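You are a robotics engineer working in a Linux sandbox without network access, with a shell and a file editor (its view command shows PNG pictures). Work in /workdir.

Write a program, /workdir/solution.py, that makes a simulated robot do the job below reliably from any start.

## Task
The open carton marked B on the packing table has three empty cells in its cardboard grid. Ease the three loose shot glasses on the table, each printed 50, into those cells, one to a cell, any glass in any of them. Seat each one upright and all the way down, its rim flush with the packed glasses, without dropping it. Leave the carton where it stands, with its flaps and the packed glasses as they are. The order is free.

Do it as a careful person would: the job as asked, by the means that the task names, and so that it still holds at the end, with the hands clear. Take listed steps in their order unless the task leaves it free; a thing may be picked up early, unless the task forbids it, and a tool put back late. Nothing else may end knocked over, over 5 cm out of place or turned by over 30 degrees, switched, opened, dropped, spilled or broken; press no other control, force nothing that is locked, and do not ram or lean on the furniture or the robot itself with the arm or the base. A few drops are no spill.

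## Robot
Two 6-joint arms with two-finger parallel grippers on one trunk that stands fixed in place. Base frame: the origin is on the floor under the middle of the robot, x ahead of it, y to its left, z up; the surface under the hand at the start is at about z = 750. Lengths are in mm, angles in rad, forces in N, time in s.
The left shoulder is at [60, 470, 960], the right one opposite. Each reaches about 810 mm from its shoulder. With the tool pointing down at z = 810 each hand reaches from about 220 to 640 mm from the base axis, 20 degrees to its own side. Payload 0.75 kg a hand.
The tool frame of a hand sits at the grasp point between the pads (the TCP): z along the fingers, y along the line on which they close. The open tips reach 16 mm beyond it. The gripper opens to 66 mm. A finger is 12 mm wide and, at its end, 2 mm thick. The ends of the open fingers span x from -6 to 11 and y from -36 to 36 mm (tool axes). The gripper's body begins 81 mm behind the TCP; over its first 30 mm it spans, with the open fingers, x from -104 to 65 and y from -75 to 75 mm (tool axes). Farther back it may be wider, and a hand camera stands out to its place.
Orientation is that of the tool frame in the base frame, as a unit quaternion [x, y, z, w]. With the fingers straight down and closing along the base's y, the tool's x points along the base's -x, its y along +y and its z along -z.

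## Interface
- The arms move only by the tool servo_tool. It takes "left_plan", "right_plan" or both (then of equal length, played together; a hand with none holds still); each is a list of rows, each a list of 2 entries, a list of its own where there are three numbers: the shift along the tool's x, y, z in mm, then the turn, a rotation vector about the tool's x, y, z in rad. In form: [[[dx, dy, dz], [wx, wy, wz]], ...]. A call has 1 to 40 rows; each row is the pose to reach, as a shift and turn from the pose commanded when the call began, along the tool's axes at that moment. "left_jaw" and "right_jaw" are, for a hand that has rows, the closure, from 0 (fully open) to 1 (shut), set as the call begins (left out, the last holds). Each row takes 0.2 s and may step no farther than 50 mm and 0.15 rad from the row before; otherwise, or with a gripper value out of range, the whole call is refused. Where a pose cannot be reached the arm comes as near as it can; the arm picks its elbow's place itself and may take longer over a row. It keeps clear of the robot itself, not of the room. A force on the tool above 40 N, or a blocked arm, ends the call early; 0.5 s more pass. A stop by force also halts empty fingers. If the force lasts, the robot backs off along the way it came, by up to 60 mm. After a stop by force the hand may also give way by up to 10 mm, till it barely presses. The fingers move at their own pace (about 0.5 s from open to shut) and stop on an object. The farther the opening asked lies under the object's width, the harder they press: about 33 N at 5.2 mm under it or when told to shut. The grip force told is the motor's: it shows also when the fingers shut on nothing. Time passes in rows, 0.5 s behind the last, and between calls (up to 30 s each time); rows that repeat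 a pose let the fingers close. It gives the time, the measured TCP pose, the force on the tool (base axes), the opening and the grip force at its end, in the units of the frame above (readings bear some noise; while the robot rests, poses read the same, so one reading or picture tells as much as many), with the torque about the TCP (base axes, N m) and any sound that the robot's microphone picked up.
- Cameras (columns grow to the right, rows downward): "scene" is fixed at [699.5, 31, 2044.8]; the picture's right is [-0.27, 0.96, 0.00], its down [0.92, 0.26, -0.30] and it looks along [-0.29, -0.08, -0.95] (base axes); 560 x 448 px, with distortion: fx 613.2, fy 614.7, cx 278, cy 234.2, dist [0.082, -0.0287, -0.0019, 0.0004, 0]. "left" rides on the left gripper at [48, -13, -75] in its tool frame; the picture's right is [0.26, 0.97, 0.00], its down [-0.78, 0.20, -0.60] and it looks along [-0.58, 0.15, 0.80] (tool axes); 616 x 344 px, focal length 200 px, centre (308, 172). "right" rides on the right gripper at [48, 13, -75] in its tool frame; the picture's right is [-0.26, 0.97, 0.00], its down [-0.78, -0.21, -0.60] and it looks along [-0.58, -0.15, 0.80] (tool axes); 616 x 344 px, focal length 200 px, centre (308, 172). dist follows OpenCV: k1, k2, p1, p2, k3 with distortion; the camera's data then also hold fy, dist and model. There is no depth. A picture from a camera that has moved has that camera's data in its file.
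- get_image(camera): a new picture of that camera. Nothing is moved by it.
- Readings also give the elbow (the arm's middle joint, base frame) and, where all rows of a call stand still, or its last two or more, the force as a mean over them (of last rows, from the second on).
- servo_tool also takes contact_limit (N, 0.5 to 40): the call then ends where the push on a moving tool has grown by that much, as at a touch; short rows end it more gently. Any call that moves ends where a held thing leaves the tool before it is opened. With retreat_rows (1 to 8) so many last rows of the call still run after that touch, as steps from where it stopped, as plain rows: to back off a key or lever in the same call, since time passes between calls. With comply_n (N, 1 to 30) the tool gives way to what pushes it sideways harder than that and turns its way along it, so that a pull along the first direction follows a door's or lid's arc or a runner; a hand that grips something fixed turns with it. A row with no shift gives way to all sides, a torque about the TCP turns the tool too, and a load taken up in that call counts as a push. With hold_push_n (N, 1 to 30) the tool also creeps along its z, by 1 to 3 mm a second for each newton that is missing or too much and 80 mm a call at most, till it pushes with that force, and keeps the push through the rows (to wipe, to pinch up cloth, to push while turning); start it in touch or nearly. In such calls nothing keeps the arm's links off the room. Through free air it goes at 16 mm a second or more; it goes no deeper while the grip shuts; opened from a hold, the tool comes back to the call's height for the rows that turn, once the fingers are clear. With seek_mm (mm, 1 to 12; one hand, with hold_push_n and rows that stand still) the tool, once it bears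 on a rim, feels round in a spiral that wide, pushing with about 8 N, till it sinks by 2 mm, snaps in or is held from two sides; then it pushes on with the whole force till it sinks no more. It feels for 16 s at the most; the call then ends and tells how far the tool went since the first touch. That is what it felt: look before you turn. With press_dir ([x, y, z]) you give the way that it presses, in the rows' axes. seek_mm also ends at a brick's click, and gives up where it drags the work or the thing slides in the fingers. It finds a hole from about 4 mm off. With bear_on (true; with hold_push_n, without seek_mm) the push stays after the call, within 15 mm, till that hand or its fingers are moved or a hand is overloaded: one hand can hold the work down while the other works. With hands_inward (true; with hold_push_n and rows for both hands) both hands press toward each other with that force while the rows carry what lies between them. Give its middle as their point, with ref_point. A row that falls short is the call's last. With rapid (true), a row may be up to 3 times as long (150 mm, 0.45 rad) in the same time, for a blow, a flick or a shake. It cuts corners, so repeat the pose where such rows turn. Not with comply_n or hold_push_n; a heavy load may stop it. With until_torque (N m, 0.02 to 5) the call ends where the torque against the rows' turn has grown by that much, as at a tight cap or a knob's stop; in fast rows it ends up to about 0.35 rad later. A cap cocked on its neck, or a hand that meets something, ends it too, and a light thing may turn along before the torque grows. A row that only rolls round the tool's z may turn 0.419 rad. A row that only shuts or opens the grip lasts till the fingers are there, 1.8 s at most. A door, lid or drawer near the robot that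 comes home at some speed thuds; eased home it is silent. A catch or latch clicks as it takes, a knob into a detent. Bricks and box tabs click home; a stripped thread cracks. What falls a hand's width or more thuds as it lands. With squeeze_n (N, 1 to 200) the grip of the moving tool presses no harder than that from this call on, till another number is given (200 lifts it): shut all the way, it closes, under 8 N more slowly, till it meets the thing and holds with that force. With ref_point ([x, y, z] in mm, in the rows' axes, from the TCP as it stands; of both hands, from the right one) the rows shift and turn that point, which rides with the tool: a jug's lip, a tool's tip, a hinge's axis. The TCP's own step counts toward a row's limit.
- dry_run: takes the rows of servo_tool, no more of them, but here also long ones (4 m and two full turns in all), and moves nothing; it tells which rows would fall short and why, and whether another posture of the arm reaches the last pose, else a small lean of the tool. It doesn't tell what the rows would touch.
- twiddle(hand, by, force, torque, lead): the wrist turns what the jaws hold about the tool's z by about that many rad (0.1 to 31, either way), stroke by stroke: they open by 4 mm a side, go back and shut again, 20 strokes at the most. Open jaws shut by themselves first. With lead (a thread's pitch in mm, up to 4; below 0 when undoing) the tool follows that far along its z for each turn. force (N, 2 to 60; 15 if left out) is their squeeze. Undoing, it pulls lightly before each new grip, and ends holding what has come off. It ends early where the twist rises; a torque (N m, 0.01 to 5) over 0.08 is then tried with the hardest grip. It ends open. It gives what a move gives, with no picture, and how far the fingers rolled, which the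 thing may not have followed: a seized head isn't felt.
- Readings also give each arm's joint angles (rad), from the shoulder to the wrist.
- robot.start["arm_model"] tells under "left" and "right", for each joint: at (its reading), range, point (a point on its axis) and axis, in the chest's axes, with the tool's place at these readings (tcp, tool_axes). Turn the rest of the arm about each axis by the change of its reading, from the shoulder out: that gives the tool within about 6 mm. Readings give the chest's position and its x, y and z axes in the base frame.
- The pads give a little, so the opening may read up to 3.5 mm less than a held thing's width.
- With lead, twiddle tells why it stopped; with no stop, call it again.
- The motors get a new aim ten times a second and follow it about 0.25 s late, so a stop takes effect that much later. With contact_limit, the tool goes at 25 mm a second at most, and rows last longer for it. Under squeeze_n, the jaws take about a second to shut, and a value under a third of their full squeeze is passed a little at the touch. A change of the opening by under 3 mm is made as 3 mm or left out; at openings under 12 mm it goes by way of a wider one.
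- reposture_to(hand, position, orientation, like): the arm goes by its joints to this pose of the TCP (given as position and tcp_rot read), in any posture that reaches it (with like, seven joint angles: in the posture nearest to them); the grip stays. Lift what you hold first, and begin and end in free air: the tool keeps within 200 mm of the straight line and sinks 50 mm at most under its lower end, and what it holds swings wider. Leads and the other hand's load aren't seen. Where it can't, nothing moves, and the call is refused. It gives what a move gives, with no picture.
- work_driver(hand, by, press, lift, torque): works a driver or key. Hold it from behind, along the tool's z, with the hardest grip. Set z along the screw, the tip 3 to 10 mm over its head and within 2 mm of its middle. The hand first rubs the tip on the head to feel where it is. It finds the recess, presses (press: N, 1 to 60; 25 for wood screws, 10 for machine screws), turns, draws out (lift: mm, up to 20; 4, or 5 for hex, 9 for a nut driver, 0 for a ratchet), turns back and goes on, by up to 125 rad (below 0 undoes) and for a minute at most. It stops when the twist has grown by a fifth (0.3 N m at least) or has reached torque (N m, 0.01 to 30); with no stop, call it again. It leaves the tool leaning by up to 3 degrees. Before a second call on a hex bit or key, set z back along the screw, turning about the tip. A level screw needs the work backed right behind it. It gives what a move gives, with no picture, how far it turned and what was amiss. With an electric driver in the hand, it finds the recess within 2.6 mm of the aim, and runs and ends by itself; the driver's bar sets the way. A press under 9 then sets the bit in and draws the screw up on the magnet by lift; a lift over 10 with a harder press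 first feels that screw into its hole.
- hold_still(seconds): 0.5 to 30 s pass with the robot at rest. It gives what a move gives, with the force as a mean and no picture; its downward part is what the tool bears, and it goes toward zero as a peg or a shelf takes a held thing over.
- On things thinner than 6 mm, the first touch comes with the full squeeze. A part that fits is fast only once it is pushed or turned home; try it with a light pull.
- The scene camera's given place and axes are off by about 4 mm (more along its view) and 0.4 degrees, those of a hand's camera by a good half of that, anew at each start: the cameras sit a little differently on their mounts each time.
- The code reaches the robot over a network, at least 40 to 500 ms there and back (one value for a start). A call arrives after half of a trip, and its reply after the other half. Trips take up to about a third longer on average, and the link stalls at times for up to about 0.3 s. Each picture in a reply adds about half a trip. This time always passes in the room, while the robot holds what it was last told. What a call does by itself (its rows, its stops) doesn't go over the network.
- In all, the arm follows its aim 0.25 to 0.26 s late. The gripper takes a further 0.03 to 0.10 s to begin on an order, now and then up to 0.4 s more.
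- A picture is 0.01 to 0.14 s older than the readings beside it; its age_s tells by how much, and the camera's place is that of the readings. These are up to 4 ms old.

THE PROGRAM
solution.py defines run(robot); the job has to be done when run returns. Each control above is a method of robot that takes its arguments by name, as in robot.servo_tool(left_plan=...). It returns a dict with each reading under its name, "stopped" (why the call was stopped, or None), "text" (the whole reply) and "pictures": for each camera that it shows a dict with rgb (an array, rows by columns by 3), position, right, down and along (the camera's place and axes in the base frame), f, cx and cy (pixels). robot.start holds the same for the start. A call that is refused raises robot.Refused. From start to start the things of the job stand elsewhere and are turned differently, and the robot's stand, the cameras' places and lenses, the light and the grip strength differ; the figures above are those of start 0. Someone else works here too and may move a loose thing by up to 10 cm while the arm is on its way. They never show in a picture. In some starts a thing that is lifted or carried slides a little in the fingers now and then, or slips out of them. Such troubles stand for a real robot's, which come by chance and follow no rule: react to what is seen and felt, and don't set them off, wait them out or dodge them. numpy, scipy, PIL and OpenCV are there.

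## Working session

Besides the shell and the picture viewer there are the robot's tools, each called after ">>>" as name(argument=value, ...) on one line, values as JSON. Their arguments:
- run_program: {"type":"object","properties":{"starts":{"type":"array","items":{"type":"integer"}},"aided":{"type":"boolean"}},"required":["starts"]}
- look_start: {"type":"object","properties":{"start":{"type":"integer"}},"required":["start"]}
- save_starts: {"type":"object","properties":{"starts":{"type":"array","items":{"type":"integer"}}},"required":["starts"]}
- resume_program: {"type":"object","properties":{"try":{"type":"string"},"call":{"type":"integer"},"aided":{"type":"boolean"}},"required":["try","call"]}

Start 0 reads:
time: 0.0
left_position: [272.2, 101.3, 1057.7]
left_tcp_rot: [0.0, 1.0, 0.003, -0.001]
left_ft_force: [0.4, 0.6, 0.1]
left_torque: [-0.02, 0.03, -0.01]
left_opening: 65.9
left_grip_force: 0.0
left_joint angles: [1.049, 0.234, 0.0, 1.271, -0.002, 1.644, 1.049]
left_elbow: [123.8, 359.0, 1238.1]
right_position: [325.7, -138.6, 1020.8]
right_tcp_rot: [0.0, 1.0, -0.005, -0.003]
right_ft_force: [0.6, 0.7, -0.9]
right_torque: [-0.03, -0.01, -0.01]
right_opening: 65.9
right_grip_force: 0.0
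right_joint angles: [0.895, 0.234, 0.0, 1.395, 0.0, 1.525, 0.894]
right_elbow: [139.7, -370.0, 1238.0]
chest position: [-0.1, 0.2, 960.0]
chest axes: [[1.0, -0.0004, 0.0], [0.0004, 1.0, 0.0], [0.0, 0.0, 1.0]]
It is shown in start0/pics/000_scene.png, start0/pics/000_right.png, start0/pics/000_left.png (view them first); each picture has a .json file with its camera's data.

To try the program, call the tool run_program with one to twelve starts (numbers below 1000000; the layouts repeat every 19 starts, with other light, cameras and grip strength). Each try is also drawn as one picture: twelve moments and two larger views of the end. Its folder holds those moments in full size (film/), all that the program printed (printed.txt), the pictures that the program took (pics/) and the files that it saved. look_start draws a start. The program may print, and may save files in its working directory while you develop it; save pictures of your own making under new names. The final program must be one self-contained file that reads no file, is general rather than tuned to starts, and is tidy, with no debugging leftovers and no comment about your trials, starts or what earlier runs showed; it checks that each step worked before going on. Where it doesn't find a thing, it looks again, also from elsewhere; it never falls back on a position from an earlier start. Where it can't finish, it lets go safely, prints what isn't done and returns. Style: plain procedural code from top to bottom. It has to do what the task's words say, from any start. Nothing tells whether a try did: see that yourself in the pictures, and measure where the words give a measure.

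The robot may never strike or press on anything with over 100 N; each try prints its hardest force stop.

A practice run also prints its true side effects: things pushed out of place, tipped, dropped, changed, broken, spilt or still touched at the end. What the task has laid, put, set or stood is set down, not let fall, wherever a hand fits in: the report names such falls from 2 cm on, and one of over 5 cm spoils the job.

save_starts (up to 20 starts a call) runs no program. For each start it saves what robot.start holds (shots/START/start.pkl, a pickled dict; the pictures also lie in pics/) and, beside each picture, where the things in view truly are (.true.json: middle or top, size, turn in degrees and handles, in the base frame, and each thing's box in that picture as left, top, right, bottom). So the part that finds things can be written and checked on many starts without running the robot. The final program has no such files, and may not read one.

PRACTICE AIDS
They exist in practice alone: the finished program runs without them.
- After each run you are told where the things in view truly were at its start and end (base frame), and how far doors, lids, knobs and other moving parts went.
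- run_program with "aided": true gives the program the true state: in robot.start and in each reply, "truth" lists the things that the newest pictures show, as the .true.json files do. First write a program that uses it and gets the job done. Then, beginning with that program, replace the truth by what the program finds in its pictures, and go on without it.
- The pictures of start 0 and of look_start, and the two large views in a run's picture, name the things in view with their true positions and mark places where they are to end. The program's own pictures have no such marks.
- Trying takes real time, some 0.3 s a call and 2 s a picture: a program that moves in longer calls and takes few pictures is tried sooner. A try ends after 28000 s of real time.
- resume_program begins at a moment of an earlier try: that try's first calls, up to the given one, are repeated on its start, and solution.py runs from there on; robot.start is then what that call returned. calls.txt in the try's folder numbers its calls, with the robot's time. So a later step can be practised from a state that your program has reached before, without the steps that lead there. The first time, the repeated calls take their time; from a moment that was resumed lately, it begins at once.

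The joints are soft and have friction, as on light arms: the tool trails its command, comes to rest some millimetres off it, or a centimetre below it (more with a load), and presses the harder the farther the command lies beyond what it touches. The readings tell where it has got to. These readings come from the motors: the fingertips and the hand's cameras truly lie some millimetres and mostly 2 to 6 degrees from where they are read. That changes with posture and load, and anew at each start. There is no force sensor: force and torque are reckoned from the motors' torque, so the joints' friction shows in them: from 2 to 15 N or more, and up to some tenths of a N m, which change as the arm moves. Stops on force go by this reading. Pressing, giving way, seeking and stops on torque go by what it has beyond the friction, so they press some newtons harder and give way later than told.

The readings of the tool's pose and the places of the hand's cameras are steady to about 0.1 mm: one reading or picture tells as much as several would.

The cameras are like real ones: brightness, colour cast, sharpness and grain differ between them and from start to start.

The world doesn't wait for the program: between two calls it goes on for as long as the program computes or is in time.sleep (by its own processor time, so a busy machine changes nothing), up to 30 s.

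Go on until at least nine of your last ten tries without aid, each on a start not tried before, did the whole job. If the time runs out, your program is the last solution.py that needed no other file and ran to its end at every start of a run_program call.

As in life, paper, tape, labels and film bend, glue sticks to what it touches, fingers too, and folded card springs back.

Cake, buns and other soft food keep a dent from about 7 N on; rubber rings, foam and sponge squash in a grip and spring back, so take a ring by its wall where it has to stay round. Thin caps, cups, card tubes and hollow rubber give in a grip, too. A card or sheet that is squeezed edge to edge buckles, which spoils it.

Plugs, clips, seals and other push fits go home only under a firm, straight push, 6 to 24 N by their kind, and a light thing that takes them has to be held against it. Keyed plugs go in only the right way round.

```bash
cd /workdir; ls -laR . | head -50; cat start0/pics/*.json; nproc; python3 -c "import cv2, scipy, numpy; print(cv2.__version__, scipy.__version__, numpy.__version__)"
```

```text
.:
total 16
drwxr-xr-x  4 agent agent 4096 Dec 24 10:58 .
drwxr-xr-x 22 root  root  4096 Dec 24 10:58 ..
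drwxr-xr-x  2 agent agent 4096 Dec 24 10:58 pics
drwxr-xr-x  3 agent agent 4096 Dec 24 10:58 start0

./pics:
total 8
drwxr-xr-x 2 agent agent 4096 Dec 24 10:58 .
drwxr-xr-x 4 agent agent 4096 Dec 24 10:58 ..

./start0:
total 12
drwxr-xr-x 3 agent agent 4096 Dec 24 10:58 .
drwxr-xr-x 4 agent agent 4096 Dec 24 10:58 ..
drwxr-xr-x 2 agent agent 4096 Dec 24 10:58 pics

./start0/pics:
total 992
drwxr-xr-x 2 agent agent   4096 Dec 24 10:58 .
drwxr-xr-x 3 agent agent   4096 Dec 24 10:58 ..
-rw-r--r-- 1 agent agent    193 Jan  1  1970 000_left.json
-rw-r--r-- 1 agent agent 326784 Jan  1  1970 000_left.png
-rw-r--r-- 1 agent agent    199 Jan  1  1970 000_right.json
-rw-r--r-- 1 agent agent 291892 Jan  1  1970 000_right.png
-rw-r--r-- 1 agent agent    273 Jan  1  1970 000_scene.json
-rw-r--r-- 1 agent agent 370114 Jan  1  1970 000_scene.png
{"position": [224.5, 88.0, 1133.0], "right": [-0.2548, 0.9669, 0.0093], "down": [0.7789, 0.1995, 0.5945], "along": [0.573, 0.1587, -0.804], "f": 200.1, "cx": 308.0, "cy": 172.0, "age_s": 0.107}{"position": [278.3, -125.8, 1097.1], "right": [0.2555, 0.9668, -0.0115], "down": [0.7813, -0.1994, 0.5914], "along": [0.5694, -0.1601, -0.8063], "f": 200.1, "cx": 308.0, "cy": 172.0, "age_s": 0.115}{"position": [699.5, 31.0, 2044.8], "right": [-0.2735, 0.9619, 0.0], "down": [0.9166, 0.2607, -0.3031], "along": [-0.2916, -0.0829, -0.9529], "f": 613.2, "cx": 278.0, "cy": 234.2, "fy": 614.7, "dist": [0.082, -0.0287, -0.0019, 0.0004, 0], "model": "radial", "age_s": 0.096}2
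4.12.0 1.16.1 2.3.5
```

View /workdir/start0/pics/000_scene.png

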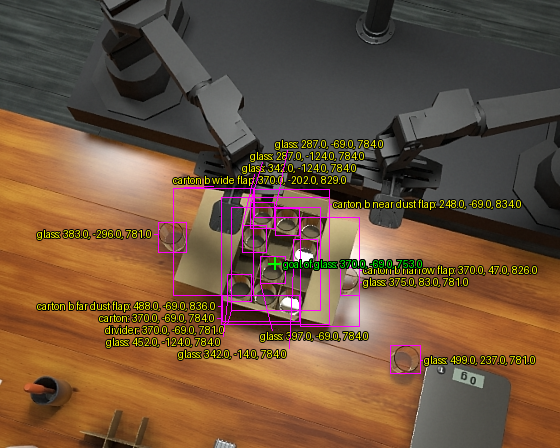

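View /workdir/start0/pics/000_right.png

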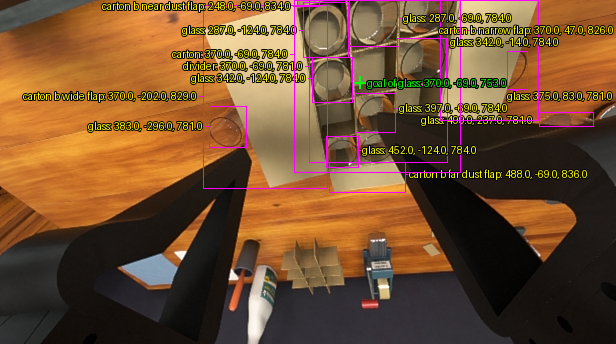

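View /workdir/start0/pics/000_left.png

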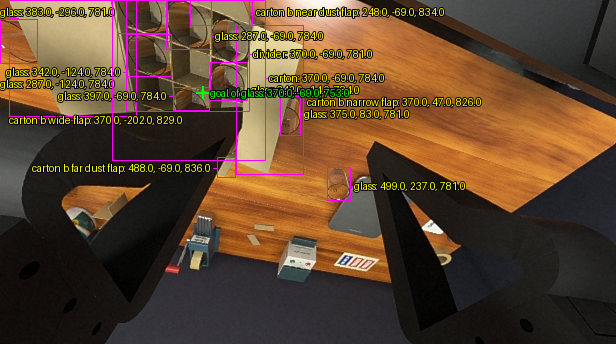

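>>> save_starts(starts=[0,1,2,3,4,5,6,7,8,9,10,11,12,13,14,15,16,17,18])

```text
shots/0: start.pkl, pics/000_scene.true.json, pics/000_right.true.json, pics/000_left.true.json
shots/1: start.pkl, pics/000_scene.true.json, pics/000_right.true.json, pics/000_left.true.json
shots/2: start.pkl, pics/000_scene.true.json, pics/000_right.true.json, pics/000_left.true.json
shots/3: start.pkl, pics/000_scene.true.json, pics/000_right.true.json, pics/000_left.true.json
shots/4: start.pkl, pics/000_scene.true.json, pics/000_right.true.json, pics/000_left.true.json
shots/5: start.pkl, pics/000_scene.true.json, pics/000_right.true.json, pics/000_left.true.json
shots/6: start.pkl, pics/000_scene.true.json, pics/000_right.true.json, pics/000_left.true.json
shots/7: start.pkl, pics/000_scene.true.json, pics/000_right.true.json, pics/000_left.true.json
shots/8: start.pkl, pics/000_scene.true.json, pics/000_right.true.json, pics/000_left.true.json
shots/9: start.pkl, pics/000_scene.true.json, pics/000_right.true.json, pics/000_left.true.json
shots/10: start.pkl, pics/000_scene.true.json, pics/000_right.true.json, pics/000_left.true.json
shots/11: start.pkl, pics/000_scene.true.json, pics/000_right.true.json, pics/000_left.true.json
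shots/12: start.pkl, pics/000_scene.true.json, pics/000_right.true.json, pics/000_left.true.json
shots/13: start.pkl, pics/000_scene.true.json, pics/000_right.true.json, pics/000_left.true.json
shots/14: start.pkl, pics/000_scene.true.json, pics/000_right.true.json, pics/000_left.true.json
shots/15: start.pkl, pics/000_scene.true.json, pics/000_right.true.json, pics/000_left.true.json
shots/16: start.pkl, pics/000_scene.true.json, pics/000_right.true.json, pics/000_left.true.json
shots/17: start.pkl, pics/000_scene.true.json, pics/000_right.true.json, pics/000_left.true.json
shots/18: start.pkl, pics/000_scene.true.json, pics/000_right.true.json, pics/000_left.true.json
```

```bash
cd /workdir; ls shots/0/pics; python3 -c "
import json,pickle
t=json.load(open('shots/0/pics/000_scene.true.json'))
for x in (t if isinstance(t,list) else t.items()): print(x)
s=pickle.load(open('shots/0/start.pkl','rb'))
for k,v in s.items():
    if k!='pictures': print(k,':',v)
for k,v in s['pictures'].items(): print(k,{a:(b if a!='rgb' else b.shape) for a,b in v.items()})
"
```

```text
000_left.json
000_left.png
000_left.true.json
000_right.json
000_right.png
000_right.true.json
000_scene.json
000_scene.png
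000_scene.true.json
('time_s', 0.0)
('things', [{'name': 'glass', 'centre': [375.0, 83.0, 781.0], 'size': [51.0, 51.0, 62.0], 'yaw': 93.0, 'tilt': 0, 'foot_top_z': [750.0, 812.0], 'box': [340, 267, 359, 295]}, {'name': 'carton B', 'top': [370.0, -69.0, 753.0], 'size': [218.0, 163.0], 'yaw': 180.0}, {'name': 'glass', 'centre': [383.0, -296.0, 781.0], 'size': [51.0, 51.0, 62.0], 'yaw': -90.0, 'tilt': 0, 'foot_top_z': [750.0, 812.0], 'box': [158, 222, 186, 252]}, {'name': 'glass', 'centre': [499.0, 237.0, 781.0], 'size': [51.0, 51.0, 62.0], 'yaw': 87.0, 'tilt': 0, 'foot_top_z': [750.0, 812.0], 'box': [390, 345, 420, 373]}, {'name': 'carton b wide flap', 'centre': [370.0, -202.0, 829.0], 'handles': [[370.0, -246.0, 837.0]], 'moves': 'turns', 'axis': [1.0, 0.0, 0.0], 'pivot': [370.0, -153.0, 820.0], 'now': 170.0, 'shut_open': [0.0, 170.0], 'box': [173, 188, 253, 295]}, {'name': 'carton b near dust flap', 'centre': [248.0, -69.0, 834.0], 'handles': [[238.0, -69.0, 847.0]], 'moves': 'turns', 'axis': [0.0, -1.0, 0.0], 'pivot': [259.0, -69.0, 818.0], 'now': 125.0, 'shut_open': [0.0, 125.0], 'box': [254, 189, 329, 217]}, {'name': 'glass', 'centre': [342.0, -124.0, 784.0], 'size': [51.0, 51.0, 62.0], 'yaw': -173.0, 'tilt': 0, 'foot_top_z': [753.0, 815.0], 'box': [242, 225, 266, 252]}, {'name': 'glass', 'centre': [287.0, -124.0, 784.0], 'size': [51.0, 51.0, 62.0], 'yaw': -18.0, 'tilt': 0, 'foot_top_z': [753.0, 815.0], 'box': [250, 202, 274, 228]}, {'name': 'divider', 'centre': [370.0, -69.0, 781.0], 'size': [216.0, 161.0, 56.0], 'yaw': 180.0, 'tilt': 0, 'foot_top_z': [753.0, 809.0], 'box': [231, 207, 320, 310]}, {'name': 'carton b far dust flap', 'centre': [488.0, -69.0, 836.0], 'handles': [[494.0, -69.0, 851.0]], 'moves': 'turns', 'axis': [0.0, 1.0, 0.0], 'pivot': [481.0, -69.0, 818.0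], 'now': 112.0, 'shut_open': [0.0, 125.0], 'box': [222, 295, 299, 321]}, {'name': 'carton b narrow flap', 'centre': [370.0, 47.0, 826.0], 'handles': [[370.0, 74.0, 831.0]], 'moves': 'turns', 'axis': [-1.0, 0.0, 0.0], 'pivot': [370.0, 14.0, 820.0], 'now': 170.0, 'shut_open': [0.0, 170.0], 'box': [300, 217, 359, 326]}, {'name': 'glass', 'centre': [287.0, -69.0, 784.0], 'size': [51.0, 51.0, 62.0], 'yaw': -144.0, 'tilt': 0, 'foot_top_z': [753.0, 815.0], 'box': [275, 208, 299, 235]}, {'name': 'glass', 'centre': [397.0, -69.0, 784.0], 'size': [51.0, 51.0, 62.0], 'yaw': -118.0, 'tilt': 0, 'foot_top_z': [753.0, 815.0], 'box': [260, 256, 285, 283]}, {'name': 'carton', 'centre': [370.0, -69.0, 784.0], 'size': [224.0, 169.0, 69.0], 'yaw': 180.0, 'tilt': 0, 'foot_top_z': [750.0, 819.0], 'box': [221, 197, 329, 324]}, {'name': 'glass', 'centre': [452.0, -124.0, 784.0], 'size': [51.0, 51.0, 62.0], 'yaw': -33.0, 'tilt': 0, 'foot_top_z': [753.0, 815.0], 'box': [227, 274, 251, 301]}, {'name': 'glass', 'centre': [342.0, -14.0, 784.0], 'size': [51.0, 51.0, 62.0], 'yaw': 37.0, 'tilt': 0, 'foot_top_z': [753.0, 815.0], 'box': [293, 239, 317, 266]}])
stopped : None
text : time: 0.0
left_position: [272.2, 101.3, 1057.7]
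left_tcp_rot: [0.0, 1.0, 0.003, -0.001]
left_ft_force: [0.4, 0.6, 0.1]
left_torque: [-0.02, 0.03, -0.01]
left_opening: 65.9
left_grip_force: 0.0
left_joint angles: [1.049, 0.234, 0.0, 1.271, -0.002, 1.644, 1.049]
left_elbow: [123.8, 359.0, 1238.1]
right_position: [325.7, -138.6, 1020.8]
right_tcp_rot: [0.0, 1.0, -0.005, -0.003]
right_ft_force: [0.6, 0.7, -0.9]
right_torque: [-0.03, -0.01, -0.01]
right_opening: 65.9
right_grip_force: 0.0
right_joint angles: [0.895, 0.234, 0.0, 1.395, 0.0, 1.525, 0.894]
right_elbow: [139.7, -370.0, 1238.0]
chest position: [-0.1, 0.2, 960.0]
chest axes: [[1.0, -0.0004, 0.0], [0.0004, 1.0, 0.0], [0.0, 0.0, 1.0]]
time : 0.0
left_position : [272.2, 101.3, 1057.7]
left_tcp_rot : [0.0, 1.0, 0.003, -0.001]
left_ft_force : [0.4, 0.6, 0.1]
left_torque : [-0.02, 0.03, -0.01]
left_opening : 65.9
left_grip_force : 0.0
left_joint angles : [1.049, 0.234, 0.0, 1.271, -0.002, 1.644, 1.049]
left_elbow : [123.8, 359.0, 1238.1]
right_position : [325.7, -138.6, 1020.8]
right_tcp_rot : [0.0, 1.0, -0.005, -0.003]
right_ft_force : [0.6, 0.7, -0.9]
right_torque : [-0.03, -0.01, -0.01]
right_opening : 65.9
right_grip_force : 0.0
right_joint angles : [0.895, 0.234, 0.0, 1.395, 0.0, 1.525, 0.894]
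right_elbow : [139.7, -370.0, 1238.0]
chest position : [-0.1, 0.2, 960.0]
chest axes : [[1.0, -0.0004, 0.0], [0.0004, 1.0, 0.0], [0.0, 0.0, 1.0]]
arm_model : {'left': {'at': [1.04929, 0.23457, 0.0, 1.27147, -0.00105, 1.6441, 1.04824], 'range': [[-3.05433, 3.05433], [-1.81514, 1.22173], [0.0, 0.0], [0.03491, 3.10669], [-3.05433, 3.05433], [-1.8326, 2.19911], [-3.05433, 3.05433]], 'point': [[60.0, 470.0, -48.0], [60.0, 470.0, 0.0], [60.0, 470.0, 0.0], [123.6, 359.3, 277.9], [223.0, 186.3, 290.9], [272.7, 99.7, 297.4], [272.4, 100.5, 192.6]], 'axis': [[0.0, 0.0, -1.0], [0.8671, 0.4981, 0.0], [0.0, 0.0, 0.0], [0.8671, 0.4981, 0.0], [-0.4971, 0.8653, -0.0647], [0.8671, 0.4982, 0.001], [0.0034, -0.0078, 1.0]], 'slides': [False, False, False, False, False, False, False], 'tcp': [272.1, 101.3, 97.6], 'tool_axes': [[-1.0, 0.0003, 0.0026], [0.0003, 1.0, 0.0078], [-0.0026, 0.0078, -1.0]]}, 'right': {'at': [0.89518, 0.23457, 0.0, 1.39399, -0.00017, 1.52542, 0.89326], 'range': [[-3.05433, 3.05433], [-1.81514, 1.22173], [0.0, 0.0], [0.03491, 3.10669], [-3.05433, 3.05433], [-1.8326, 2.19911], [-3.05433, 3.05433]], 'point': [[60.0, -470.0, -48.1], [60.0, -470.0, 0.0], [60.0, -470.0, 0.0], [139.8, -370.4, 277.9], [264.7, -214.6, 266.4], [327.2, -136.7, 260.6], [326.4, -137.7, 155.9]], 'axis': [[0.0, 0.0, 1.0], [-0.7803, 0.6254, 0.0], [0.0, 0.0, 0.0], [-0.7803, 0.6254, 0.0], [0.6244, 0.779, -0.0578], [-0.7803, 0.6254, -0.0002], [-0.0076, -0.0098, -0.9999]], 'slides': [False, False, False, False, False, False, False], 'tcp': [325.7, -138.7, 60.9], 'tool_axes': [[-1.0, -0.001, 0.0069], [-0.001, 1.0, -0.0098], [-0.0068, -0.0098, -0.9999]]}}
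scene {'position': array([ 699.5,   31. , 2044.8]), 'right': array([-0.2735,  0.9619,  0.    ]), 'down': array([ 0.9166,  0.2607, -0.3031]), 'along': array([-0.2916, -0.0829, -0.9529]), 'f': 613.2, 'cx': 278.0, 'cy': 234.2, 'fy': 614.7, 'dist': array([ 0.082 , -0.0287, -0.0019,  0.0004,  0.    ]), 'model': 'radial', 'age_s': 0.096, 'rgb': (448, 560, 3)}
right {'position': array([ 278.3, -125.8, 1097.1]), 'right': array([ 0.2555,  0.9668, -0.0115]), 'down': array([ 0.7813, -0.1994,  0.5914]), 'along': array([ 0.5694, -0.1601, -0.8063]), 'f': 200.1, 'cx': 308.0, 'cy': 172.0, 'age_s': 0.115, 'rgb': (344, 616, 3)}
left {'position': array([ 224.5,   88. , 1133. ]), 'right': array([-0.2548,  0.9669,  0.0093]), 'down': array([0.7789, 0.1995, 0.5945]), 'along': array([ 0.573 ,  0.1587, -0.804 ]), 'f': 200.1, 'cx': 308.0, 'cy': 172.0, 'age_s': 0.107, 'rgb': (344, 616, 3)}
```

```bash
cd /workdir; mkdir -p tmp; python3 -c "
import cv2,numpy as np
ims=[cv2.imread(f'shots/{i}/pics/000_scene.png') for i in range(19)]
print([i.shape for i in ims])
ims=[cv2.resize(i,(560,448)) for i in ims]
for k in range(0,19,6):
    s=ims[k:k+6]
    while len(s)<6: s.append(np.zeros_like(ims[0]))
    cv2.imwrite(f'tmp/m{k}.png',np.vstack([np.hstack(s[:3]),np.hstack(s[3:])]))
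"
python3 -c "
import json,pickle,numpy as np
for i in range(19):
    th={}
    for c in ['scene','left','right']:
        for x in json.load(open(f'shots/{i}/pics/000_{c}.true.json'))['things']:
            th[(x['name'],tuple(x.get('centre',x.get('top'))))]=x
    s=pickle.load(open(f'shots/{i}/start.pkl','rb'))
    print('==',i,s['pictures']['scene']['position'],s['pictures']['scene']['f'],s['left_position'],s['right_position'],s['chest position'])
    for k,x in sorted(th.items()):
        if x['name']=='glass' and x['foot_top_z'][0]>751 and 0: continue
        if x['name']=='glass': continue
        print('   ',x['name'],k[1],x.get('size'),x.get('yaw'),x.get('now'))
    print('   ',[ (k[1],x['size'][0],x['size'][2]) for k,x in sorted(th.items(),key=lambda a:a[0][1][2]) if x['name']=='glass'])
"
```

```text
[(448, 560, 3), (448, 560, 3), (448, 560, 3), (448, 560, 3), (448, 560, 3), (448, 560, 3), (448, 560, 3), (448, 560, 3), (448, 560, 3), (448, 560, 3), (448, 560, 3), (448, 560, 3), (448, 560, 3), (448, 560, 3), (448, 560, 3), (448, 560, 3), (448, 560, 3), (448, 560, 3), (448, 560, 3)]
== 0 [ 699.5   31.  2044.8] 613.2 [272.2, 101.3, 1057.7] [325.7, -138.6, 1020.8] [-0.1, 0.2, 960.0]
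    carton (370.0, -69.0, 784.0) [224.0, 169.0, 69.0] 180.0 None
    carton B (370.0, -69.0, 753.0) [218.0, 163.0] 180.0 None
    carton b far dust flap (488.0, -69.0, 836.0) None None 112.0
    carton b narrow flap (370.0, 47.0, 826.0) None None 170.0
    carton b near dust flap (248.0, -69.0, 834.0) None None 125.0
    carton b wide flap (370.0, -202.0, 829.0) None None 170.0
    divider (370.0, -69.0, 781.0) [216.0, 161.0, 56.0] 180.0 None
    [((375.0, 83.0, 781.0), 51.0, 62.0), ((383.0, -296.0, 781.0), 51.0, 62.0), ((499.0, 237.0, 781.0), 51.0, 62.0), ((342.0, -124.0, 784.0), 51.0, 62.0), ((287.0, -124.0, 784.0), 51.0, 62.0), ((287.0, -69.0, 784.0), 51.0, 62.0), ((397.0, -69.0, 784.0), 51.0, 62.0), ((452.0, -124.0, 784.0), 51.0, 62.0), ((342.0, -14.0, 784.0), 51.0, 62.0)]
== 1 [-271.1  523.3 1174.7] 514.6 [392.4, 144.5, 969.5] [371.4, -252.3, 1018.7] [-0.1, -0.0, 960.0]
    carton B (370.0, -84.0, 753.0) [218.0, 163.0] 180.0 None
    carton b far dust flap (488.0, -84.0, 836.0) None None 112.0
    carton b narrow flap (370.0, 32.0, 826.0) None None 170.0
    carton b near dust flap (248.0, -84.0, 834.0) None None 125.0
    carton b wide flap (370.0, -217.0, 829.0) None None 170.0
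    divider (370.0, -84.0, 781.0) [216.0, 161.0, 56.0] 180.0 None
    [((295.0, 161.0, 781.0), 51.0, 62.0), ((255.0, -390.0, 781.0), 51.0, 62.0), ((447.0, 167.0, 781.0), 51.0, 62.0), ((342.0, -29.0, 784.0), 51.0, 62.0), ((452.0, -29.0, 784.0), 51.0, 62.0), ((342.0, -139.0, 784.0), 51.0, 62.0), ((452.0, -139.0, 784.0), 51.0, 62.0), ((287.0, -29.0, 784.0), 51.0, 62.0), ((287.0, -139.0, 784.0), 51.0, 62.0), ((397.0, -84.0, 784.0), 51.0, 62.0)]
== 2 [ 698.1  680.8 1266.3] 570.0 [358.0, 216.5, 1067.9] [348.6, -61.6, 969.0] [-0.1, -0.1, 960.0]
    carton (370.0, 17.0, 784.0) [224.0, 169.0, 69.0] 180.0 None
    carton B (370.0, 17.0, 753.0) [218.0, 163.0] 180.0 None
    carton b far dust flap (488.0, 17.0, 836.0) None None 112.0
    carton b near dust flap (248.0, 17.0, 834.0) None None 125.0
    carton b wide flap (370.0, -116.0, 829.0) None None 170.0
    divider (370.0, 17.0, 781.0) [216.0, 161.0, 56.0] 180.0 None
    [((302.0, 346.0, 781.0), 51.0, 62.0), ((349.0, -283.0, 781.0), 51.0, 62.0), ((433.0, 199.0, 781.0), 51.0, 62.0), ((342.0, -38.0, 784.0), 51.0, 62.0), ((287.0, -38.0, 784.0), 51.0, 62.0), ((398.0, 17.0, 784.0), 51.0, 62.0), ((288.0, 17.0, 784.0), 51.0, 62.0), ((452.0, -38.0, 784.0), 51.0, 62.0), ((453.0, 17.0, 784.0), 51.0, 62.0), ((343.0, 72.0, 784.0), 51.0, 62.0)]
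== 3 [ 902.  -532.  1070.7] 599.0 [276.9, 86.7, 1064.5] [412.2, -267.4, 1005.8] [-0.1, 0.2, 959.8]
    carton (353.0, -100.0, 784.0) [224.0, 169.0, 69.0] 180.0 None
    carton B (353.0, -100.0, 753.0) [218.0, 163.0] 180.0 None
    carton b far dust flap (471.0, -100.0, 836.0) None None 112.0
    carton b narrow flap (353.0, 16.0, 826.0) None None 170.0
    carton b near dust flap (231.0, -100.0, 834.0) None None 125.0
    carton b wide flap (353.0, -233.0, 829.0) None None 170.0
    divider (353.0, -100.0, 781.0) [216.0, 161.0, 56.0] 180.0 None
    [((266.0, 168.0, 781.0), 51.0, 62.0), ((425.0, -333.0, 781.0), 51.0, 62.0), ((370.0, 249.0, 781.0), 51.0, 62.0), ((435.0, -155.0, 784.0), 51.0, 62.0), ((325.0, -155.0, 784.0), 51.0, 62.0), ((435.0, -100.0, 784.0), 51.0, 62.0), ((380.0, -100.0, 784.0), 51.0, 62.0), ((270.0, -155.0, 784.0), 51.0, 62.0), ((270.0, -100.0, 784.0), 51.0, 62.0)]
== 4 [ 276.5  692.2 1239.8] 594.4 [378.0, 179.4, 989.5] [378.2, -177.7, 1005.0] [0.1, -0.0, 959.9]
    carton (389.0, -50.0, 784.0) [224.0, 169.0, 69.0] 180.0 None
    carton B (389.0, -50.0, 753.0) [218.0, 163.0] 180.0 None
    carton b far dust flap (507.0, -50.0, 836.0) None None 112.0
    carton b narrow flap (389.0, 66.0, 826.0) None None 170.0
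    carton b near dust flap (267.0, -50.0, 834.0) None None 125.0
    carton b wide flap (389.0, -183.0, 829.0) None None 170.0
    divider (389.0, -50.0, 781.0) [216.0, 161.0, 56.0] 180.0 None
    [((314.0, 195.0, 781.0), 51.0, 62.0), ((386.0, -301.0, 781.0), 51.0, 62.0), ((389.0, 146.0, 781.0), 51.0, 62.0), ((361.0, -105.0, 784.0), 51.0, 62.0), ((306.0, -105.0, 784.0), 51.0, 62.0), ((471.0, -105.0, 784.0), 51.0, 62.0), ((416.0, -50.0, 784.0), 51.0, 62.0), ((306.0, -50.0, 784.0), 51.0, 62.0), ((471.0, -50.0, 784.0), 51.0, 62.0)]
== 5 [ 748.7  571.3 1273.1] 564.0 [339.8, 101.5, 1004.9] [327.7, -134.2, 1015.2] [-0.1, -0.0, 960.0]
    carton (370.0, -50.0, 784.0) [224.0, 169.0, 69.0] 180.0 None
    carton B (370.0, -50.0, 753.0) [218.0, 163.0] 180.0 None
    carton b far dust flap (488.0, -50.0, 836.0) None None 112.0
    carton b narrow flap (370.0, 66.0, 826.0) None None 170.0
    carton b near dust flap (248.0, -50.0, 834.0) None None 125.0
    carton b wide flap (370.0, -183.0, 829.0) None None 170.0
    divider (370.0, -50.0, 781.0) [216.0, 161.0, 56.0] 180.0 None
    [((334.0, 261.0, 781.0), 51.0, 62.0), ((343.0, -386.0, 781.0), 51.0, 62.0), ((431.0, 124.0, 781.0), 51.0, 62.0), ((342.0, -105.0, 784.0), 51.0, 62.0), ((287.0, -105.0, 784.0), 51.0, 62.0), ((343.0, 5.0, 784.0), 51.0, 62.0), ((288.0, 5.0, 784.0), 51.0, 62.0), ((287.0, -50.0, 784.0), 51.0, 62.0), ((397.0, -50.0, 784.0), 51.0, 62.0)]
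== 6 [ 147.3  -57.2 1721.6] 487.8 [333.0, 121.7, 1032.6] [322.3, -146.8, 1010.8] [0.0, -0.1, 960.1]
    carton (320.0, -50.0, 784.0) [224.0, 169.0, 69.0] -180.0 None
    carton B (320.0, -50.0, 753.0) [218.0, 163.0] -180.0 None
    carton b far dust flap (438.0, -50.0, 836.0) None None 112.0
    carton b narrow flap (320.0, 66.0, 826.0) None None 170.0
    carton b near dust flap (198.0, -50.0, 834.0) None None 125.0
    carton b wide flap (320.0, -183.0, 829.0) None None 170.0
    divider (320.0, -50.0, 781.0) [216.0, 161.0, 56.0] 180.0 None
    [((237.0, 214.0, 781.0), 51.0, 62.0), ((264.0, -249.0, 781.0), 51.0, 62.0), ((332.0, 130.0, 781.0), 51.0, 62.0), ((292.0, -105.0, 784.0), 51.0, 62.0), ((402.0, -105.0, 784.0), 51.0, 62.0), ((237.0, -105.0, 784.0), 51.0, 62.0), ((347.0, -50.0, 784.0), 51.0, 62.0), ((402.0, -50.0, 784.0), 51.0, 62.0), ((237.0, -50.0, 784.0), 51.0, 62.0)]
== 7 [ 929.5  934.7 1230.5] 613.2 [269.5, 106.8, 1063.1] [338.0, -104.9, 994.3] [0.0, 0.1, 960.1]
    carton (380.0, 0.0, 784.0) [224.0, 169.0, 69.0] 180.0 None
    carton B (380.0, 0.0, 753.0) [218.0, 163.0] 180.0 None
    carton b far dust flap (498.0, 0.0, 836.0) None None 112.0
    carton b narrow flap (380.0, 116.0, 826.0) None None 170.0
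    carton b near dust flap (258.0, 0.0, 834.0) None None 125.0
    carton b wide flap (380.0, -133.0, 829.0) None None 170.0
    divider (380.0, 0.0, 781.0) [216.0, 161.0, 56.0] 180.0 None
    [((351.0, 208.0, 781.0), 51.0, 62.0), ((359.0, -335.0, 781.0), 51.0, 62.0), ((463.0, 264.0, 781.0), 51.0, 62.0), ((352.0, -55.0, 784.0), 51.0, 62.0), ((297.0, -55.0, 784.0), 51.0, 62.0), ((297.0, 0.0, 784.0), 51.0, 62.0), ((407.0, 0.0, 784.0), 51.0, 62.0), ((462.0, -55.0, 784.0), 51.0, 62.0), ((353.0, 55.0, 784.0), 51.0, 62.0)]
== 8 [ 400.2  747.8 1197.4] 540.9 [269.9, 106.0, 1068.2] [388.2, -154.1, 969.1] [-0.0, -0.0, 959.9]
    carton (355.0, 0.0, 784.0) [224.0, 169.0, 69.0] 180.0 None
    carton B (355.0, 0.0, 753.0) [218.0, 163.0] 180.0 None
    carton b far dust flap (473.0, 0.0, 836.0) None None 112.0
    carton b narrow flap (355.0, 116.0, 826.0) None None 170.0
    carton b near dust flap (233.0, 0.0, 834.0) None None 125.0
    carton b wide flap (355.0, -133.0, 829.0) None None 170.0
    divider (355.0, 0.0, 781.0) [216.0, 161.0, 56.0] 180.0 None
    [((358.0, 164.0, 781.0), 51.0, 62.0), ((304.0, -358.0, 781.0), 51.0, 62.0), ((390.0, 265.0, 781.0), 51.0, 62.0), ((437.0, -55.0, 784.0), 51.0, 62.0), ((327.0, -55.0, 784.0), 51.0, 62.0), ((272.0, -55.0, 784.0), 51.0, 62.0), ((382.0, 0.0, 784.0), 51.0, 62.0), ((437.0, 0.0, 784.0), 51.0, 62.0), ((272.0, 0.0, 784.0), 51.0, 62.0)]
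== 9 [ 731.6 -629.7 1234.2] 530.7 [313.7, 165.2, 1074.7] [382.6, -168.1, 969.4] [0.1, 0.0, 960.0]
    carton (361.0, -50.0, 784.0) [224.0, 169.0, 69.0] 180.0 None
    carton B (361.0, -50.0, 753.0) [218.0, 163.0] 180.0 None
    carton b far dust flap (479.0, -50.0, 836.0) None None 112.0
    carton b near dust flap (239.0, -50.0, 834.0) None None 125.0
    carton b wide flap (361.0, -183.0, 829.0) None None 170.0
    divider (361.0, -50.0, 781.0) [216.0, 161.0, 56.0] 180.0 None
    [((311.0, 337.0, 781.0), 51.0, 62.0), ((303.0, -263.0, 781.0), 51.0, 62.0), ((465.0, 225.0, 781.0), 51.0, 62.0), ((333.0, -105.0, 784.0), 51.0, 62.0), ((443.0, -105.0, 784.0), 51.0, 62.0), ((388.0, -50.0, 784.0), 51.0, 62.0), ((278.0, -105.0, 784.0), 51.0, 62.0), ((443.0, -50.0, 784.0), 51.0, 62.0), ((278.0, -50.0, 784.0), 51.0, 62.0), ((334.0, 5.0, 784.0), 51.0, 62.0)]
== 10 [ 914.1  460.8 1205. ] 511.0 [402.3, 113.6, 968.9] [361.4, -210.4, 1025.5] [0.2, -0.1, 960.0]
    carton (354.0, -100.0, 784.0) [224.0, 169.0, 69.0] 180.0 None
    carton B (354.0, -100.0, 753.0) [218.0, 163.0] 180.0 None
    carton b far dust flap (472.0, -100.0, 836.0) None None 112.0
    carton b narrow flap (354.0, 16.0, 826.0) None None 170.0
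    carton b near dust flap (232.0, -100.0, 834.0) None None 125.0
    carton b wide flap (354.0, -233.0, 829.0) None None 170.0
    divider (354.0, -100.0, 781.0) [216.0, 161.0, 56.0] 180.0 None
    [((282.0, 186.0, 781.0), 51.0, 62.0), ((486.0, -362.0, 781.0), 51.0, 62.0), ((432.0, 261.0, 781.0), 51.0, 62.0), ((436.0, -45.0, 784.0), 51.0, 62.0), ((326.0, -155.0, 784.0), 51.0, 62.0), ((326.0, -45.0, 784.0), 51.0, 62.0), ((436.0, -155.0, 784.0), 51.0, 62.0), ((271.0, -155.0, 784.0), 51.0, 62.0), ((381.0, -100.0, 784.0), 51.0, 62.0)]
== 11 [ 777.9 -630.  1175.4] 568.7 [320.9, 149.9, 1027.5] [345.0, -77.9, 1015.6] [-0.0, 0.1, 960.1]
    carton (370.0, -15.0, 784.0) [224.0, 169.0, 69.0] 180.0 None
    carton B (370.0, -15.0, 753.0) [218.0, 163.0] 180.0 None
    carton b far dust flap (488.0, -15.0, 836.0) None None 112.0
    carton b narrow flap (370.0, 101.0, 826.0) None None 170.0
    carton b near dust flap (248.0, -15.0, 834.0) None None 125.0
    carton b wide flap (370.0, -148.0, 829.0) None None 170.0
    divider (370.0, -15.0, 781.0) [216.0, 161.0, 56.0] 180.0 None
    [((327.0, 282.0, 781.0), 51.0, 62.0), ((466.0, -266.0, 781.0), 51.0, 62.0), ((469.0, 284.0, 781.0), 51.0, 62.0), ((342.0, -70.0, 784.0), 51.0, 62.0), ((287.0, -70.0, 784.0), 51.0, 62.0), ((397.0, -15.0, 784.0), 51.0, 62.0), ((287.0, -15.0, 784.0), 51.0, 62.0), ((452.0, -70.0, 784.0), 51.0, 62.0), ((343.0, 40.0, 784.0), 51.0, 62.0)]
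== 12 [ 771.   581.4 1055. ] 613.2 [283.5, 62.5, 1060.3] [451.6, -393.2, 1019.3] [-0.0, 0.1, 959.9]
    carton B (320.0, -128.0, 753.0) [218.0, 163.0] -180.0 None
    carton b far dust flap (438.0, -128.0, 836.0) None None 112.0
    carton b narrow flap (320.0, -12.0, 826.0) None None 170.0
    carton b near dust flap (198.0, -128.0, 834.0) None None 125.0
    carton b wide flap (320.0, -261.0, 829.0) None None 170.0
    divider (320.0, -128.0, 781.0) [216.0, 161.0, 56.0] 180.0 None
    polishing swab (700.0, -473.0, 836.0) [34.0, 34.0, 165.0] 180.0 None
    [((328.0, 83.0, 781.0), 51.0, 62.0), ((315.0, -413.0, 781.0), 51.0, 62.0), ((328.0, 257.0, 781.0), 51.0, 62.0), ((292.0, -73.0, 784.0), 51.0, 62.0), ((237.0, -73.0, 784.0), 51.0, 62.0), ((402.0, -183.0, 784.0), 51.0, 62.0), ((402.0, -73.0, 784.0), 51.0, 62.0), ((237.0, -128.0, 784.0), 51.0, 62.0), ((347.0, -128.0, 784.0), 51.0, 62.0)]
== 13 [-315.3  517.  1049.1] 613.2 [330.2, 126.9, 993.4] [333.5, -117.2, 1017.0] [0.2, 0.0, 960.0]
    carton B (370.0, -14.0, 753.0) [218.0, 163.0] 180.0 None
    carton b far dust flap (488.0, -14.0, 836.0) None None 112.0
    carton b narrow flap (370.0, 102.0, 826.0) None None 170.0
    carton b near dust flap (248.0, -14.0, 834.0) None None 125.0
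    carton b wide flap (370.0, -147.0, 829.0) None None 170.0
    divider (370.0, -14.0, 781.0) [216.0, 161.0, 56.0] 180.0 None
    [((295.0, 231.0, 781.0), 51.0, 62.0), ((365.0, -299.0, 781.0), 51.0, 62.0), ((407.0, 150.0, 781.0), 51.0, 62.0), ((343.0, 41.0, 784.0), 51.0, 62.0), ((288.0, 41.0, 784.0), 51.0, 62.0), ((342.0, -69.0, 784.0), 51.0, 62.0), ((287.0, -69.0, 784.0), 51.0, 62.0), ((453.0, 41.0, 784.0), 51.0, 62.0), ((287.0, -14.0, 784.0), 51.0, 62.0), ((397.0, -14.0, 784.0), 51.0, 62.0)]
== 14 [-255.2  484.3 1071.6] 569.9 [332.9, 122.2, 1054.2] [317.6, -157.2, 1037.5] [-0.1, 0.1, 959.9]
    carton B (367.0, 0.0, 753.0) [218.0, 163.0] 180.0 None
    carton b far dust flap (485.0, 0.0, 836.0) None None 112.0
    carton b narrow flap (367.0, 116.0, 826.0) None None 170.0
    carton b near dust flap (245.0, 0.0, 834.0) None None 125.0
    carton b wide flap (367.0, -133.0, 829.0) None None 170.0
    divider (367.0, 0.0, 781.0) [216.0, 161.0, 56.0] 180.0 None
    [((363.0, 188.0, 781.0), 51.0, 62.0), ((397.0, -322.0, 781.0), 51.0, 62.0), ((485.0, 174.0, 781.0), 51.0, 62.0), ((339.0, -55.0, 784.0), 51.0, 62.0), ((284.0, -55.0, 784.0), 51.0, 62.0), ((340.0, 55.0, 784.0), 51.0, 62.0), ((285.0, 55.0, 784.0), 51.0, 62.0), ((284.0, 0.0, 784.0), 51.0, 62.0), ((394.0, 0.0, 784.0), 51.0, 62.0), ((450.0, 55.0, 784.0), 51.0, 62.0)]
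== 15 [ 473.1  651.6 1248.7] 567.9 [317.4, 158.4, 1072.7] [338.6, -104.7, 1040.6] [0.0, 0.0, 960.1]
    carton (370.0, -15.0, 784.0) [224.0, 169.0, 69.0] 180.0 None
    carton B (370.0, -15.0, 753.0) [218.0, 163.0] 180.0 None
    carton b far dust flap (488.0, -15.0, 836.0) None None 112.0
    carton b narrow flap (370.0, 101.0, 826.0) None None 170.0
    carton b near dust flap (248.0, -15.0, 834.0) None None 125.0
    carton b wide flap (370.0, -148.0, 829.0) None None 170.0
    divider (370.0, -15.0, 781.0) [216.0, 161.0, 56.0] 180.0 None
    [((399.0, 191.0, 781.0), 51.0, 62.0), ((369.0, -288.0, 781.0), 51.0, 62.0), ((475.0, 161.0, 781.0), 51.0, 62.0), ((342.0, -70.0, 784.0), 51.0, 62.0), ((287.0, -70.0, 784.0), 51.0, 62.0), ((287.0, -15.0, 784.0), 51.0, 62.0), ((397.0, -15.0, 784.0), 51.0, 62.0), ((452.0, -70.0, 784.0), 51.0, 62.0), ((452.0, -15.0, 784.0), 51.0, 62.0)]
== 16 [  87.9  809.2 1108.9] 613.2 [341.1, 243.0, 1090.0] [343.6, -84.5, 1010.5] [-0.0, -0.0, 960.1]
    carton (420.0, 28.0, 784.0) [224.0, 169.0, 69.0] -180.0 None
    carton B (420.0, 28.0, 753.0) [218.0, 163.0] -180.0 None
    carton b far dust flap (538.0, 28.0, 836.0) None None 112.0
    carton b near dust flap (298.0, 28.0, 834.0) None None 125.0
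    carton b wide flap (420.0, -105.0, 829.0) None None 170.0
    divider (420.0, 28.0, 781.0) [216.0, 161.0, 56.0] 180.0 None
    [((386.0, 294.0, 781.0), 51.0, 62.0), ((339.0, -260.0, 781.0), 51.0, 62.0), ((437.0, 216.0, 781.0), 51.0, 62.0), ((337.0, -27.0, 784.0), 51.0, 62.0), ((392.0, -27.0, 784.0), 51.0, 62.0), ((337.0, 28.0, 784.0), 51.0, 62.0), ((447.0, 28.0, 784.0), 51.0, 62.0), ((502.0, -27.0, 784.0), 51.0, 62.0), ((337.0, 83.0, 784.0), 51.0, 62.0), ((392.0, 83.0, 784.0), 51.0, 62.0)]
== 17 [-273.3  486.3 1276. ] 558.0 [395.7, 134.4, 968.4] [329.8, -129.2, 1017.0] [0.2, 0.1, 960.0]
    carton B (420.0, -32.0, 753.0) [218.0, 163.0] -180.0 None
    carton b far dust flap (538.0, -32.0, 836.0) None None 112.0
    carton b narrow flap (420.0, 84.0, 826.0) None None 170.0
    carton b near dust flap (298.0, -32.0, 834.0) None None 125.0
    carton b wide flap (420.0, -165.0, 829.0) None None 170.0
    divider (420.0, -32.0, 781.0) [216.0, 161.0, 56.0] 180.0 None
    [((305.0, 248.0, 781.0), 51.0, 62.0), ((387.0, -393.0, 781.0), 51.0, 62.0), ((478.0, 206.0, 781.0), 51.0, 62.0), ((392.0, 23.0, 784.0), 51.0, 62.0), ((337.0, 23.0, 784.0), 51.0, 62.0), ((337.0, -87.0, 784.0), 51.0, 62.0), ((502.0, 23.0, 784.0), 51.0, 62.0), ((392.0, -87.0, 784.0), 51.0, 62.0), ((337.0, -32.0, 784.0), 51.0, 62.0), ((447.0, -32.0, 784.0), 51.0, 62.0)]
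== 18 [ 113.8 1110.9 1258. ] 613.2 [380.6, 172.5, 998.5] [273.1, -98.1, 1075.7] [-0.1, 0.1, 959.9]
    carton (358.0, 0.0, 784.0) [224.0, 169.0, 69.0] -180.0 None
    carton B (358.0, 0.0, 753.0) [218.0, 163.0] -180.0 None
    carton b far dust flap (476.0, 0.0, 836.0) None None 112.0
    carton b narrow flap (358.0, 116.0, 826.0) None None 170.0
    carton b near dust flap (236.0, 0.0, 834.0) None None 125.0
    carton b wide flap (358.0, -133.0, 829.0) None None 170.0
    divider (358.0, 0.0, 781.0) [216.0, 161.0, 56.0] 180.0 None
    [((299.0, 167.0, 781.0), 51.0, 62.0), ((484.0, -294.0, 781.0), 51.0, 62.0), ((393.0, 265.0, 781.0), 51.0, 62.0), ((330.0, 55.0, 784.0), 51.0, 62.0), ((440.0, 55.0, 784.0), 51.0, 62.0), ((275.0, 55.0, 784.0), 51.0, 62.0), ((385.0, 0.0, 784.0), 51.0, 62.0), ((440.0, 0.0, 784.0), 51.0, 62.0), ((275.0, -55.0, 784.0), 51.0, 62.0)]
```

View /workdir/tmp/m0.png

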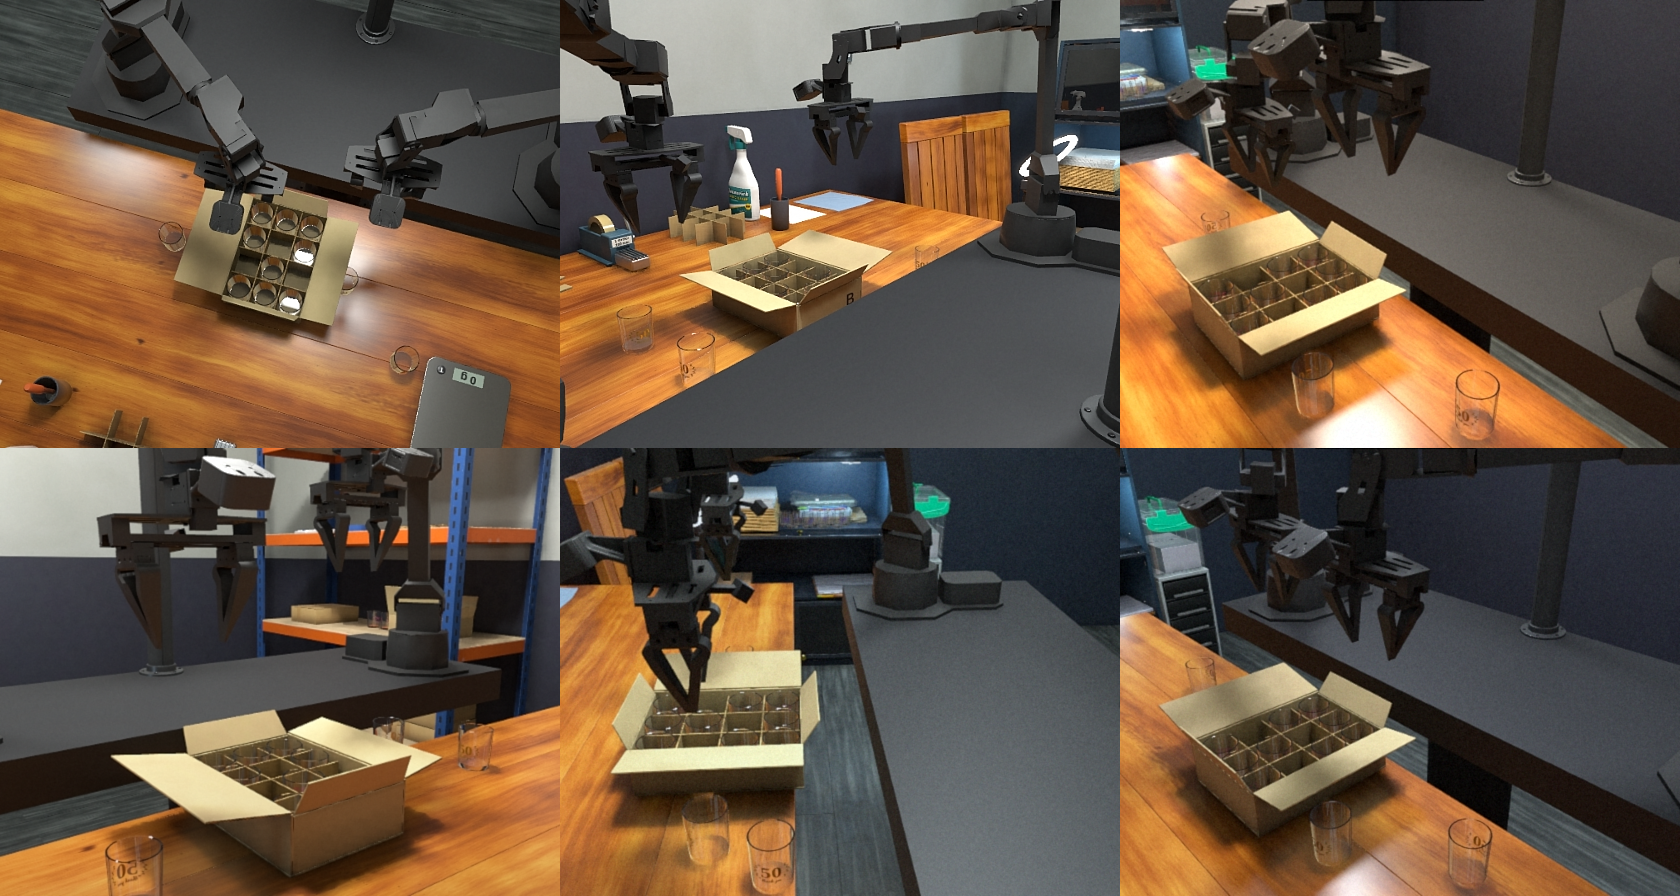

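View /workdir/tmp/m6.png

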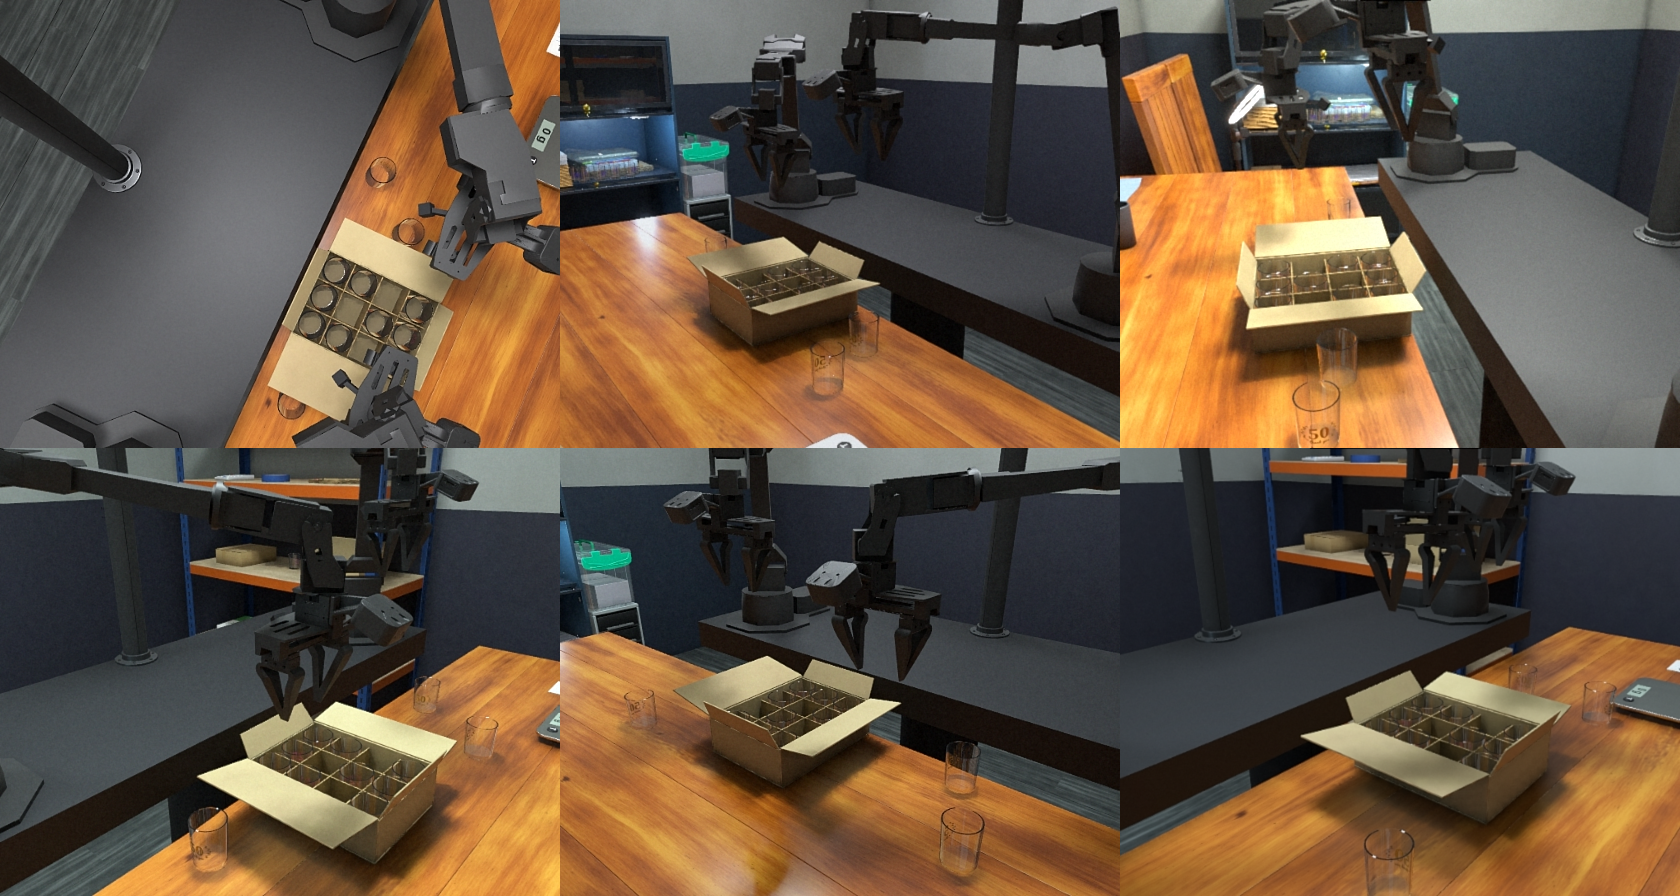

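```bash
cd /workdir; python3 -c "
import cv2,numpy as np
rows=[]
for i in [0,1,2,3]:
    rows.append(np.hstack([cv2.imread(f'shots/{i}/pics/000_{c}.png') for c in ['left','right']]))
cv2.imwrite('tmp/h.png',np.vstack(rows))
"
```

```text
(no output)
```

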